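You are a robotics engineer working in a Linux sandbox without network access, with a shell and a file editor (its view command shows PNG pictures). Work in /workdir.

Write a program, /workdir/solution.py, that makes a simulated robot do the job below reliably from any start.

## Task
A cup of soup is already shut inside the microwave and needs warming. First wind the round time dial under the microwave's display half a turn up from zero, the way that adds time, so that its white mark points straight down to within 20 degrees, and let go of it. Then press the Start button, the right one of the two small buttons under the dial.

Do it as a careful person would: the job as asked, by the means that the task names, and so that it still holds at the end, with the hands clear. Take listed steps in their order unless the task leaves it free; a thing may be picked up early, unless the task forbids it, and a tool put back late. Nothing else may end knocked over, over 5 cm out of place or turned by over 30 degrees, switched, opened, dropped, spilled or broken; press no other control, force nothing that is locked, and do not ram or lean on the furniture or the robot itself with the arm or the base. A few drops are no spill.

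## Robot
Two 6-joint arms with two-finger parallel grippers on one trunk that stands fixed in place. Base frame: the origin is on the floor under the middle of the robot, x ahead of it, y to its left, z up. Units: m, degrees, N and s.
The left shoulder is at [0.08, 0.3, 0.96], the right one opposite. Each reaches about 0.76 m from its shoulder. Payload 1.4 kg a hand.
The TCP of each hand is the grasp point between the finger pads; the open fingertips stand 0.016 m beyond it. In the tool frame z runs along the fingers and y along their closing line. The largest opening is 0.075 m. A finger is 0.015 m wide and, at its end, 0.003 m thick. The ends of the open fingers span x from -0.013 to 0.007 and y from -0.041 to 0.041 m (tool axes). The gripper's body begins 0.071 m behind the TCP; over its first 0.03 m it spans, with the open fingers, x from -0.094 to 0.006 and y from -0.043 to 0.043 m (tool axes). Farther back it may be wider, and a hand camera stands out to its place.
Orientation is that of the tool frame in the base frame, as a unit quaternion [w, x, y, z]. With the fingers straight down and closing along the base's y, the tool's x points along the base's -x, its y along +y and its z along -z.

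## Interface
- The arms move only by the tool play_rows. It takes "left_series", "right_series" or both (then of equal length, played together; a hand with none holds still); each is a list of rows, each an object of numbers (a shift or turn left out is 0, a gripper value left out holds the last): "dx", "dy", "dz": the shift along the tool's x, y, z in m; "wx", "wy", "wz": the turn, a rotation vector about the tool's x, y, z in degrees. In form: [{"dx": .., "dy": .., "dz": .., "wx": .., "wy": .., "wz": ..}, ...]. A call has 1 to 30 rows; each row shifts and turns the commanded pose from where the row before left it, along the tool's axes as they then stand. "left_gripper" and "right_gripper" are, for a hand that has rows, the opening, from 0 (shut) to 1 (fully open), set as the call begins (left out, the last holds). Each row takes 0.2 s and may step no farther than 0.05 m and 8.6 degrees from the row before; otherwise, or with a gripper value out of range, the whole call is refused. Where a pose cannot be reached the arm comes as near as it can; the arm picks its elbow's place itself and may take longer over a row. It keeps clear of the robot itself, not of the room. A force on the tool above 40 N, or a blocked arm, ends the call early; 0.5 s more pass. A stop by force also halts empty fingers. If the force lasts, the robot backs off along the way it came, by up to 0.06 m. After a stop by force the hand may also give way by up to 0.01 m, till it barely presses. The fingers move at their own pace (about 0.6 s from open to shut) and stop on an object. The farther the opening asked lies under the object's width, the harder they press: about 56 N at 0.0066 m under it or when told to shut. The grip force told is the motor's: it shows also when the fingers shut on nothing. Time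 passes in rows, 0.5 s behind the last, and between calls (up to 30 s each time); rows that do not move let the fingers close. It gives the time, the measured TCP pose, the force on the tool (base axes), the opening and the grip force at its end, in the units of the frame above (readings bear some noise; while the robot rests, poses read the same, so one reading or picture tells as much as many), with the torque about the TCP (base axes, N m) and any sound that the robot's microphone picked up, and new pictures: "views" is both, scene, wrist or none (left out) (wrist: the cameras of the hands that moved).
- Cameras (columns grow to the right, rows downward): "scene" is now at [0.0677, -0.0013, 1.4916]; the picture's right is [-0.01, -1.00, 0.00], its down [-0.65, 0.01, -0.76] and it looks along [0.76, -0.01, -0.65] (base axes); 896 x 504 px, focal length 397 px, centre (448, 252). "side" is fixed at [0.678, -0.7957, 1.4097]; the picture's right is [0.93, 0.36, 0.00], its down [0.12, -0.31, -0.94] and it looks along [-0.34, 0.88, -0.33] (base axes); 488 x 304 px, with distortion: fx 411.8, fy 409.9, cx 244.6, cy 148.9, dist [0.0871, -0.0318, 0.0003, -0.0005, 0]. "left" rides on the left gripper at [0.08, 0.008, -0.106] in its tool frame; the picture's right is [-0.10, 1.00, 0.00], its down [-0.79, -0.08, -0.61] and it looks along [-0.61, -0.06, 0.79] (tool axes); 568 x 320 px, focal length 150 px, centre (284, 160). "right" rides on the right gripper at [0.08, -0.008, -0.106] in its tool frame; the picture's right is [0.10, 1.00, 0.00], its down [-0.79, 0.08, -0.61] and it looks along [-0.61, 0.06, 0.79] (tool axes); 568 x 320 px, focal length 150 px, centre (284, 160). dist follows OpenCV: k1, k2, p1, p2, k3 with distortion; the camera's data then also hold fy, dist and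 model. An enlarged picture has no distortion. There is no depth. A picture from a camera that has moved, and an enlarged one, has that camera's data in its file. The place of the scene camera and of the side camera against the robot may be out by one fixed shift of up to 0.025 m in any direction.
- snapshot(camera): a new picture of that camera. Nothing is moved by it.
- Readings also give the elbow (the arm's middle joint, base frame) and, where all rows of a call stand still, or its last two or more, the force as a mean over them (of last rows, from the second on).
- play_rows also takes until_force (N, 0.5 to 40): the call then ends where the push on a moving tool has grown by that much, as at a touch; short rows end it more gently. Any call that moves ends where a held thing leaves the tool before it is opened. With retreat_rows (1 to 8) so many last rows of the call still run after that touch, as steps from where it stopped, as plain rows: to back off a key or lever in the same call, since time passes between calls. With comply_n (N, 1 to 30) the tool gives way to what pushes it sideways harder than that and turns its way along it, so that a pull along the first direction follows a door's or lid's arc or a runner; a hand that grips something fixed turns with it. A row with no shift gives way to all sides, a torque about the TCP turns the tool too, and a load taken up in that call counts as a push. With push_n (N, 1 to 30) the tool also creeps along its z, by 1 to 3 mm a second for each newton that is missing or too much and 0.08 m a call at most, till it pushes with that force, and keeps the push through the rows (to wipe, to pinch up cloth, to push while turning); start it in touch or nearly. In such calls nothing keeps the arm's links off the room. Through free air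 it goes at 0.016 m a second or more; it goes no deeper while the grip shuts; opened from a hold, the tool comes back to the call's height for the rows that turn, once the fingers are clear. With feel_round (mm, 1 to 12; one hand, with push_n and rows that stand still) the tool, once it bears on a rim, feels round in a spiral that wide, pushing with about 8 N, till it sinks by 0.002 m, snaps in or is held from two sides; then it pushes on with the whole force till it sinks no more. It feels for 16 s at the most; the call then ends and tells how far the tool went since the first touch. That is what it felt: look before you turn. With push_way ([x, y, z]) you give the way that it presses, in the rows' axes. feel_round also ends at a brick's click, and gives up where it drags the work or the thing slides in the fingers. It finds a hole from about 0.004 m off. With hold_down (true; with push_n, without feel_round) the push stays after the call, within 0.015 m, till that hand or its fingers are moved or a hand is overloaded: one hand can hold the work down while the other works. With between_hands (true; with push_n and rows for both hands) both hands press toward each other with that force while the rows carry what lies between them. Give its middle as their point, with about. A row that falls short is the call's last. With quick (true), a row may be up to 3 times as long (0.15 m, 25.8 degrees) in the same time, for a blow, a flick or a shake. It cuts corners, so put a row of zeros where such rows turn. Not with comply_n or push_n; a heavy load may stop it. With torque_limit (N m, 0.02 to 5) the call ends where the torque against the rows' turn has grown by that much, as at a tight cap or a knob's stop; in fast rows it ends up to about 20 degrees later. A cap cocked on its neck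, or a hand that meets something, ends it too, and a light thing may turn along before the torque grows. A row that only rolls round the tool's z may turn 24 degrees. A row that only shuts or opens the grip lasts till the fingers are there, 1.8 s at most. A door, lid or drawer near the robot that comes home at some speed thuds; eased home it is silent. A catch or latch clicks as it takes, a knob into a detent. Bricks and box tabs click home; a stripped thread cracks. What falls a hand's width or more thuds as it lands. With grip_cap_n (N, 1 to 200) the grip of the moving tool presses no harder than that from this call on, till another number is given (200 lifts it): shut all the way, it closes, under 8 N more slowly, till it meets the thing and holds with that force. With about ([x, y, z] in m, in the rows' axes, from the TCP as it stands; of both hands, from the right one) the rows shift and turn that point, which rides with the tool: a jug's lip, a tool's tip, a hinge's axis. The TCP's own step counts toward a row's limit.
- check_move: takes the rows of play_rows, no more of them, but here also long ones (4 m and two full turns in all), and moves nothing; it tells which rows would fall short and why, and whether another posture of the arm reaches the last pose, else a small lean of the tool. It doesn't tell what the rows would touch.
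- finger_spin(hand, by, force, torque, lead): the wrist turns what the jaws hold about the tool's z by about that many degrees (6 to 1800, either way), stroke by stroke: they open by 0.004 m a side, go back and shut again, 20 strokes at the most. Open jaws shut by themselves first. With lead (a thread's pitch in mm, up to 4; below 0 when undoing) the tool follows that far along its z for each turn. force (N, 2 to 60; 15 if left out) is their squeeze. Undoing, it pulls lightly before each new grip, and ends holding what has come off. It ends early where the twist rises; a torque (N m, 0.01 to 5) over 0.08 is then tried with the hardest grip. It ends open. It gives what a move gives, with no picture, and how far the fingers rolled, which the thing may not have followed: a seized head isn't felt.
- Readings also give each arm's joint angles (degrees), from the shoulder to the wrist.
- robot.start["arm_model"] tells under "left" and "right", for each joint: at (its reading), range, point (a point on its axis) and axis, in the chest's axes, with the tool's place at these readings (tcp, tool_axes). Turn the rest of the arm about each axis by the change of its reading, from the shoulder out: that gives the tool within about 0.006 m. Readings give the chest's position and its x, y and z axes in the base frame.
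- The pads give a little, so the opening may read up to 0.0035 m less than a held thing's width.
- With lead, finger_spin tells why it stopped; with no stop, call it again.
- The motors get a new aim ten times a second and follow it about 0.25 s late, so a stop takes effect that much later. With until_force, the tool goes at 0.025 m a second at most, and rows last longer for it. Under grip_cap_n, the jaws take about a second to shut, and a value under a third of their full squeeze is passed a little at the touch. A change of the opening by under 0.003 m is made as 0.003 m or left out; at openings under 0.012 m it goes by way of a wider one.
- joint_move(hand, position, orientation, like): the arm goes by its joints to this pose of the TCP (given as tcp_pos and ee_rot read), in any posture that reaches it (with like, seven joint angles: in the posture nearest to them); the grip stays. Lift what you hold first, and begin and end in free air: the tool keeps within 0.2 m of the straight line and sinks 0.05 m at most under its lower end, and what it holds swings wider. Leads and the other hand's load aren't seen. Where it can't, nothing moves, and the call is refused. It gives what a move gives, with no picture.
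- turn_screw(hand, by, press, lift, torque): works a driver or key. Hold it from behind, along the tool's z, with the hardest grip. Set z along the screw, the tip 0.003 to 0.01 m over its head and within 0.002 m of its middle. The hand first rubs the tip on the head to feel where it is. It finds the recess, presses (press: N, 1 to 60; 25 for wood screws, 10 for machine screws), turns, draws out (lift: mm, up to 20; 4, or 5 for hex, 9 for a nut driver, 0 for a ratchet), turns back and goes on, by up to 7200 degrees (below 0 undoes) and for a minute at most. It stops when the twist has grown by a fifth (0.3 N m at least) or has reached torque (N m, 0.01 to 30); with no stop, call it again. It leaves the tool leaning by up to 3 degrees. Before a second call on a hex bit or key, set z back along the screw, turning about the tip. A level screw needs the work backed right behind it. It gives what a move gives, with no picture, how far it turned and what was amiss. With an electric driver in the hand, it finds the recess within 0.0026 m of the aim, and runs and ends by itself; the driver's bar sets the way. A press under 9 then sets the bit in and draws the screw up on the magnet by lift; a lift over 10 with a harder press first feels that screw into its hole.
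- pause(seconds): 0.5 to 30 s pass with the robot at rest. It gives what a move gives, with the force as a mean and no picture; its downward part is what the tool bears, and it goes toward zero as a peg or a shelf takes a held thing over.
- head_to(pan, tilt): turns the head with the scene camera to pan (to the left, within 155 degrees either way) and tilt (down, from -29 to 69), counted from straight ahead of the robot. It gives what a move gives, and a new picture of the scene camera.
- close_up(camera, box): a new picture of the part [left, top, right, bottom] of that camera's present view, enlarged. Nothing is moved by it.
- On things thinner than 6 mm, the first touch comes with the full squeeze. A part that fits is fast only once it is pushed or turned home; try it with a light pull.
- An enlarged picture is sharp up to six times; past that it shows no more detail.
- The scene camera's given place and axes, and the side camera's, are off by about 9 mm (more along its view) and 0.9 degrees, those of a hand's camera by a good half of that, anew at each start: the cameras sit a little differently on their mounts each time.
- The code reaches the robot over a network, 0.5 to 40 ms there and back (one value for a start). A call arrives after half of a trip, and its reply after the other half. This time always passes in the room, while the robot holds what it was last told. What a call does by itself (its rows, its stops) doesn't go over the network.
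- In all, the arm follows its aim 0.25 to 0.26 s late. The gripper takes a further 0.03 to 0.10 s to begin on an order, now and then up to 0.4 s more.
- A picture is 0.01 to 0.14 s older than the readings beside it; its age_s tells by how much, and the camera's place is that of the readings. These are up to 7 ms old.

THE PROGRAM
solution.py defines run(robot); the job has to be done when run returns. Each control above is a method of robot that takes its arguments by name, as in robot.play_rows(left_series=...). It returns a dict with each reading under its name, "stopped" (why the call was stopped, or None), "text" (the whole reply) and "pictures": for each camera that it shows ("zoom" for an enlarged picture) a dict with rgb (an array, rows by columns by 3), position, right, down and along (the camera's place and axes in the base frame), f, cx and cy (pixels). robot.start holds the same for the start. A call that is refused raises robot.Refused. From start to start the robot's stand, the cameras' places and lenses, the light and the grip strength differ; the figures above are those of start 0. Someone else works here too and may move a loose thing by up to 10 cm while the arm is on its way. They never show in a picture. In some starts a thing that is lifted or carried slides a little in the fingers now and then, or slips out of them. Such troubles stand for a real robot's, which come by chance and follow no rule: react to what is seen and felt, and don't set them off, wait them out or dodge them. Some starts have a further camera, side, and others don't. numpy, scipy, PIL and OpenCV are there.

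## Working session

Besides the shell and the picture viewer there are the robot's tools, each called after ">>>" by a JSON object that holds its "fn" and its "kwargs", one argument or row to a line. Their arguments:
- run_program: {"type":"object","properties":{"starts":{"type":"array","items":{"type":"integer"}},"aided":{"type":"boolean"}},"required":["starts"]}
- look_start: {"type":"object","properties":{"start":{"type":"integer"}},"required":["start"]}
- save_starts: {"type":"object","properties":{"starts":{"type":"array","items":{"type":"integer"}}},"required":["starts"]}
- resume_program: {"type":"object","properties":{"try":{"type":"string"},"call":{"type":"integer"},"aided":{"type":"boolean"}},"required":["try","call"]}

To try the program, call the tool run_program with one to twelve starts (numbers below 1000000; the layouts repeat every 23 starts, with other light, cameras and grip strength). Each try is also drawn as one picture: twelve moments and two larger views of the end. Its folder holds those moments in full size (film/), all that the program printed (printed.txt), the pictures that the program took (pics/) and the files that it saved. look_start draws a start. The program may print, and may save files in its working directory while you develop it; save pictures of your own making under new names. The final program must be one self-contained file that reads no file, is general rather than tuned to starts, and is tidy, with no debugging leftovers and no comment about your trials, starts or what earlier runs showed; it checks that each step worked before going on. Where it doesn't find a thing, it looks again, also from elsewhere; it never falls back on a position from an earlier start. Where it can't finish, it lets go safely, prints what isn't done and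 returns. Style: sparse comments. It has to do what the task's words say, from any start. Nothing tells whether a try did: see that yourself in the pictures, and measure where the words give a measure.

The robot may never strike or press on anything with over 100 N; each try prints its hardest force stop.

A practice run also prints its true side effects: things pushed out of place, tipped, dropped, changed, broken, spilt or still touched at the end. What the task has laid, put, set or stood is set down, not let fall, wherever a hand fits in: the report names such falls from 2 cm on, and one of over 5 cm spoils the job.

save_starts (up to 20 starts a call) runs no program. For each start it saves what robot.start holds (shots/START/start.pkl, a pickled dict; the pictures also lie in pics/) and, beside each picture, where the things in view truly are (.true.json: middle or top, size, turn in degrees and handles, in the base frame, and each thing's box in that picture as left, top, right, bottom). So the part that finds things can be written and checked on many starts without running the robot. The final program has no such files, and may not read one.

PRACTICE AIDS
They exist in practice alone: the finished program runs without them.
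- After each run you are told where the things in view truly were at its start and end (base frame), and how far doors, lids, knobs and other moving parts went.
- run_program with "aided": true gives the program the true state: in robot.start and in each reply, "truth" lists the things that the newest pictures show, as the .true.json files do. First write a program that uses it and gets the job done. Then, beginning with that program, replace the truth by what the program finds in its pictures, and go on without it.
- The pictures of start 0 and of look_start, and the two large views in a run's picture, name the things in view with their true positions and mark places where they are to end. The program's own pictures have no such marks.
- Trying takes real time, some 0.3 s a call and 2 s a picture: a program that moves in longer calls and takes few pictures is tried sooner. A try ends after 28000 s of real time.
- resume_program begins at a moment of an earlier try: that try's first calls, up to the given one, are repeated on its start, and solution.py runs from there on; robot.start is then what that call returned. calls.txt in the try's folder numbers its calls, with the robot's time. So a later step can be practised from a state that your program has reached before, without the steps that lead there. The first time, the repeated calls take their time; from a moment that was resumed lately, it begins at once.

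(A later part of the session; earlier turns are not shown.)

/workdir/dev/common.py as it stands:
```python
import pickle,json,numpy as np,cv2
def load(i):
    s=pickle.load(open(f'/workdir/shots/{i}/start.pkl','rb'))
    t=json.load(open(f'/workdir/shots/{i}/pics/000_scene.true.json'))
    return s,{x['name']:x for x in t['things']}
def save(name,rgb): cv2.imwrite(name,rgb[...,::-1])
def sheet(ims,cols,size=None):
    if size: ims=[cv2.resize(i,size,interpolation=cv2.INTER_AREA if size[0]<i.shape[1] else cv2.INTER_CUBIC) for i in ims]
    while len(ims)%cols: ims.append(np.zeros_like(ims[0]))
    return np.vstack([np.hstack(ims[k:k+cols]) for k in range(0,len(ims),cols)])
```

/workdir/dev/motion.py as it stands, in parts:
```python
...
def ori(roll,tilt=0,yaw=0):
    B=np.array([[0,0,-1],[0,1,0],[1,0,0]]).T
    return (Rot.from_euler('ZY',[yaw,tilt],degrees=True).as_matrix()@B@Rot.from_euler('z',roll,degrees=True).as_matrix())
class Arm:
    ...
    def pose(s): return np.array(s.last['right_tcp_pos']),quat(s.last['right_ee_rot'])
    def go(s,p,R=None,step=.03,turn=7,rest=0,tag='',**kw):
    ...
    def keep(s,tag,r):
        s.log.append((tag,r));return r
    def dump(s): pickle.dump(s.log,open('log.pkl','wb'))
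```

View /workdir/runs/003_start1/film.png

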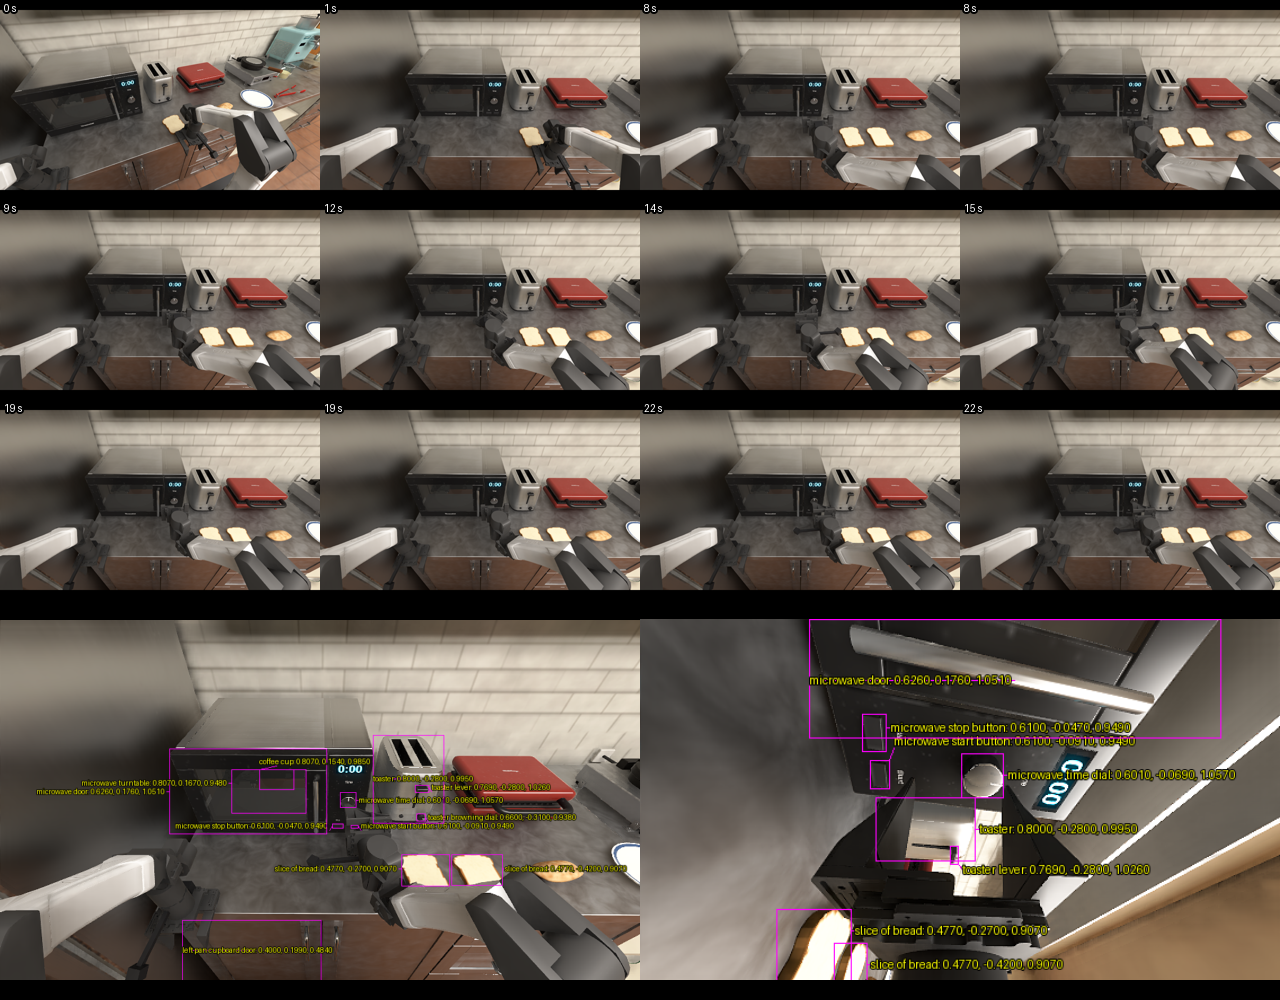

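```bash
cd /workdir/dev; python3 -c "
from common import *
L=pickle.load(open('../runs/003_start1/log.pkl','rb'))
ims=[]
for tag,r in L[2:]:
    p=r['pictures'].get('right') or r['pictures']['zoom']
    im=p['rgb'].copy();print(tag,im.shape,p['f'],p['cx'],p['cy']);cv2.putText(im,tag,(5,20),0,.6,(0,255,0),1);ims.append(im)
save('z.png',sheet(ims[::2],3,(664,374)))
save('z2.png',L[1][1]['pictures']['zoom']['rgb'])
print(L[1][1]['pictures']['zoom']['rgb'].shape, L[2][1].keys())
"
```

```text
w0.12_0 (320, 568, 3) 150.1 284.0 160.0
z0.12_0 (320, 568, 3) 218.3 288.4 209.5
w0.08_0 (320, 568, 3) 150.1 284.0 160.0
z0.08_0 (320, 568, 3) 218.3 286.9 197.8
w0.08_-45 (320, 568, 3) 150.1 284.0 160.0
z0.08_-45 (320, 568, 3) 218.3 304.4 200.7
w0.08_-90 (320, 568, 3) 150.1 284.0 160.0
z0.08_-90 (320, 568, 3) 218.3 308.7 216.7
w0.05_-90 (320, 568, 3) 150.1 284.0 160.0
z0.05_-90 (320, 568, 3) 218.3 310.2 205.1
w0.05_0 (320, 568, 3) 150.1 284.0 160.0
z0.05_0 (320, 568, 3) 218.3 291.3 171.6
w0.05_90 (320, 568, 3) 150.1 284.0 160.0
z0.05_90 (320, 568, 3) 218.3 262.2 196.4
(504, 896, 3) dict_keys(['stopped', 'text', 'time_s', 'left_tcp_pos', 'left_ee_rot', 'left_force', 'left_mean force', 'left_wrist_torque', 'left_finger_gap', 'left_grip_force', 'left_joint angles', 'left_elbow', 'right_tcp_pos', 'right_ee_rot', 'right_force', 'right_mean force', 'right_wrist_torque', 'right_finger_gap', 'right_grip_force', 'right_joint angles', 'right_elbow', "right joints allow a turn about the tool's z of", 'chest position', 'chest axes', 'head pan, tilt', 'truth', 'pictures'])
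```

View /workdir/dev/z.png

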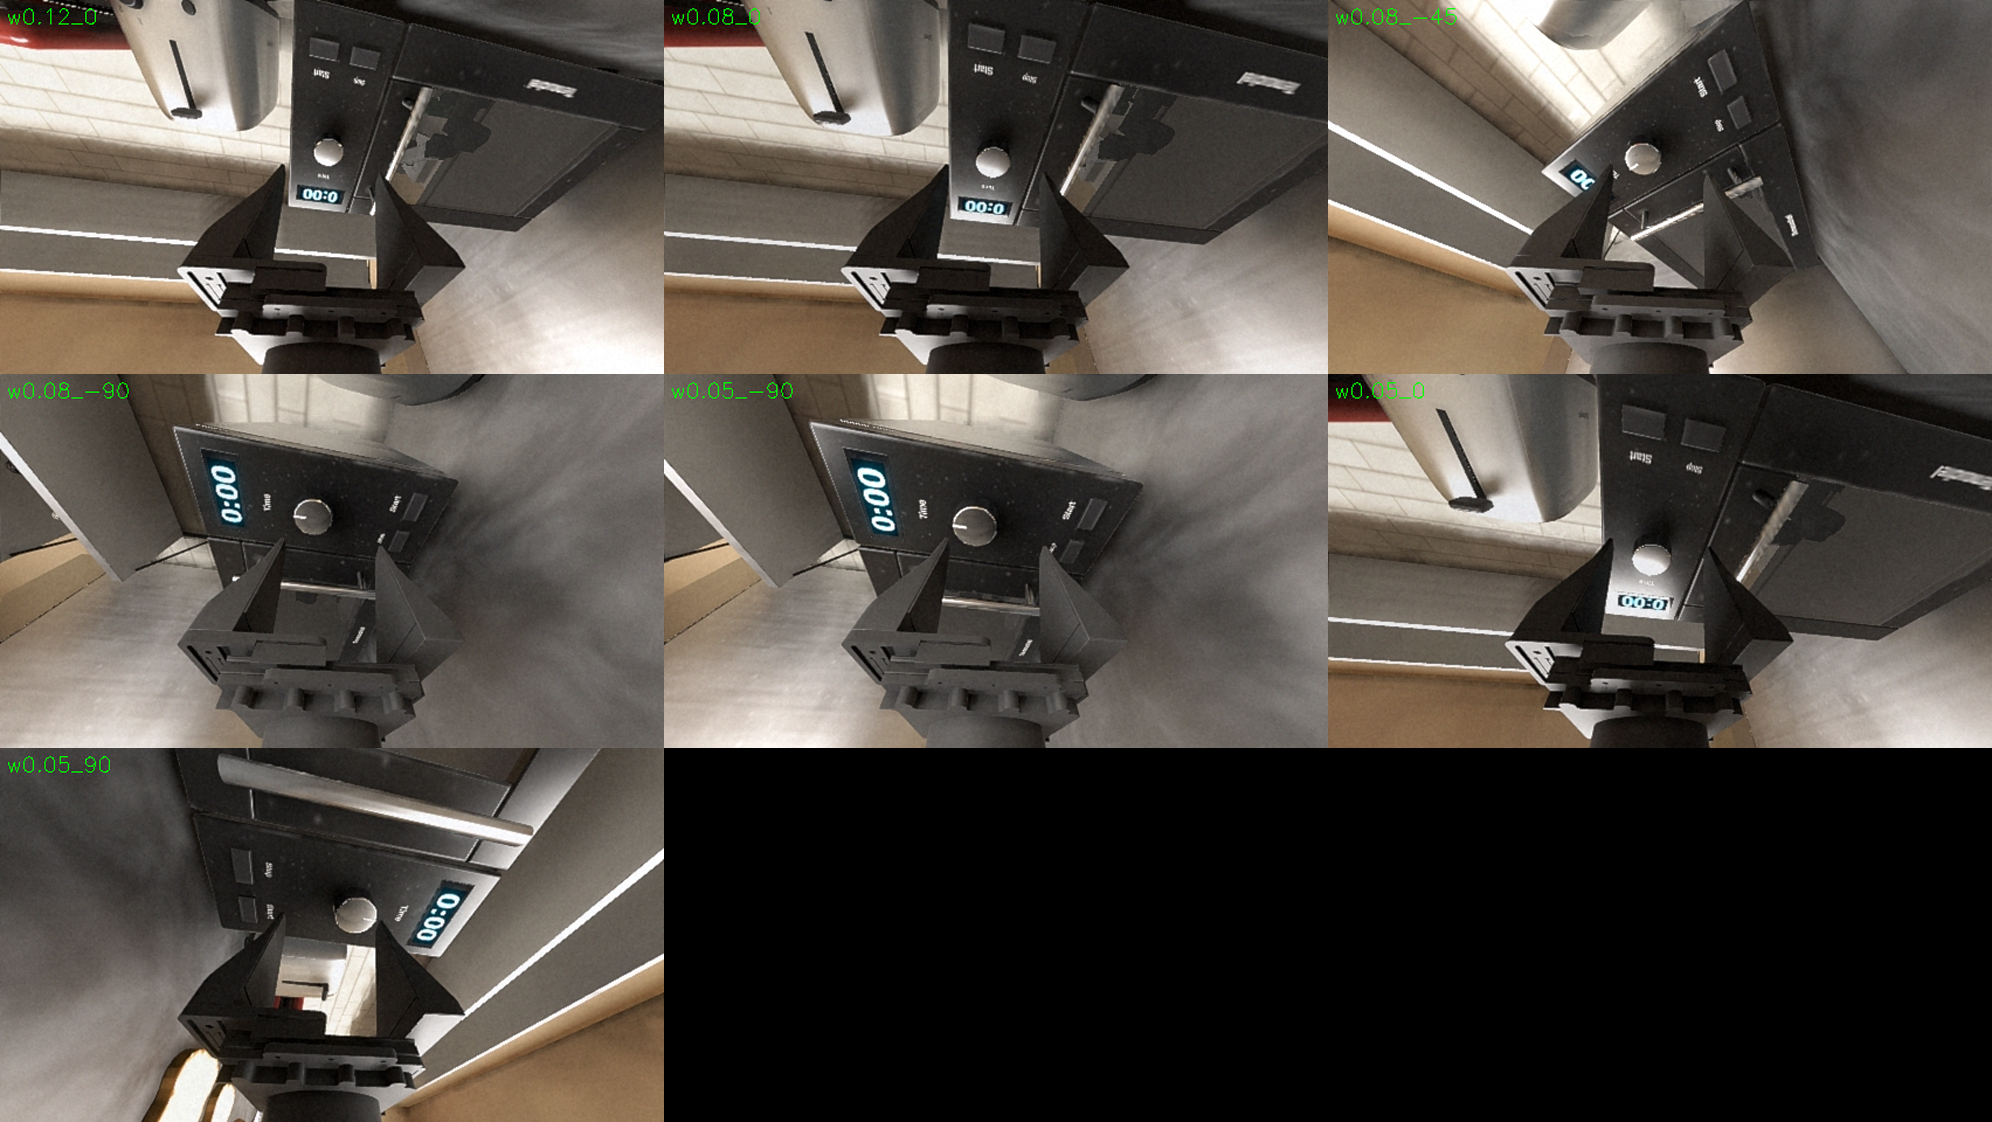

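View /workdir/dev/z2.png

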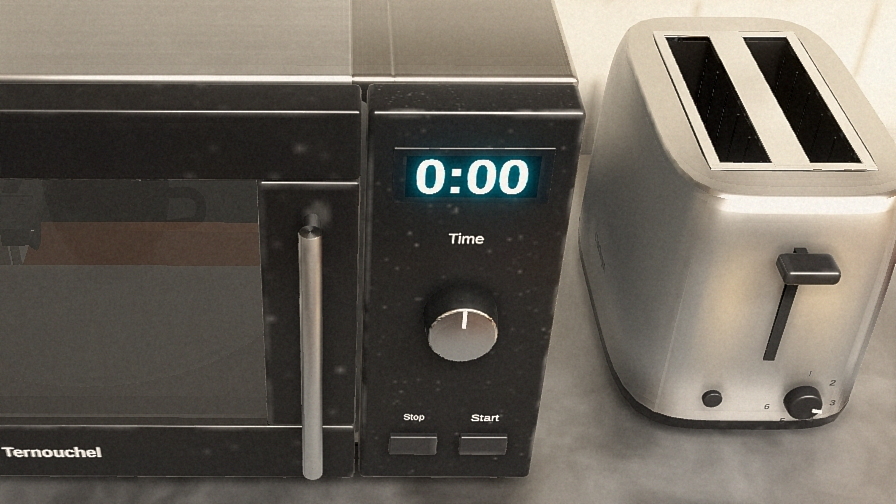

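```bash
cd /workdir; cat >> dev/motion.py <<'E'
    def to(s,p,R=None,n=2,**kw):
        R=s.R if R is None else R
        for k in range(n):
            s.p,s.R=s.pose()
            if k and np.linalg.norm(s.p-p)<.001: break
            r=s.go(p,R,**kw)
        return r
def project(pic,P):
    d=np.array(P)-pic['position'];z=d@pic['along']
    return np.array([pic['cx']+pic['f']*(d@pic['right'])/z,pic['cy']+pic['f']*(d@pic['down'])/z])
def zoom(robot,cam,u,v,k):
    W,H=(896,504) if cam=='scene' else (568,320)
    w,h=W/k,H/k
    l=int(np.clip(u-w/2,0,W-w));t=int(np.clip(v-h/2,0,H-h))
    return robot.close_up(camera=cam,box=[l,t,int(l+w),int(t+h)])
E
cat dev/motion.py > solution.py; cat >> solution.py <<'E'
def run(robot):
    a=Arm(robot)
    T={t['name']:t for t in robot.start['truth']}
    D=np.array(T['microwave time dial']['centre']);B=np.array(T['microwave start button']['centre'])
    a.keep('start',robot.start)
    r=a.keep('head',robot.head_to(pan=0,tilt=40))
    u,v=project(r['pictures']['scene'],D)
    a.keep('scene_zoom',zoom(robot,'scene',u,v-12,3.5))
    a.keep('tips_start',zoom(robot,'right',284,160,4))
    if a.p[2]<1: a.to([a.p[0],a.p[1],1.0],n=1,right_gripper=1,tag='up')
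    a.keep('w_front',a.to([.38,-.28,1.12],ori(0),n=1,tag='front',views='wrist',rest=2))
    a.keep('tips_front',zoom(robot,'right',284,160,4))
    a.keep('tips_front6',zoom(robot,'right',284,150,6))
    for back,roll in((.10,0),(.10,-90),(.05,-90)):
        r=a.keep(f'w{back}_{roll}',a.to(D-[back,0,0],ori(roll),rest=2,views='wrist',tag=f'{back} {roll}'))
        u,v=project(r['pictures']['right'],D-[0,0,.01])
        a.keep(f'z{back}_{roll}',zoom(robot,'right',u,v,2 if roll else 1.7))
    a.to(D-[.09,0,0],ori(-90),n=1,right_gripper=0)
    for back in (.08,.05):
        R=ori(-90,20)
        r=a.keep(f'wb{back}',a.to(B-R[:,2]*back,R,rest=2,views='both',tag=f'b {back}'))
        u,v=project(r['pictures']['right'],(D+B)/2+[0,0,.02])
        a.keep(f'zb{back}',zoom(robot,'right',u,v,2))
    a.keep('tips_shut',zoom(robot,'right',284,150,6))
    a.dump()
E
```

```text
(no output)
```

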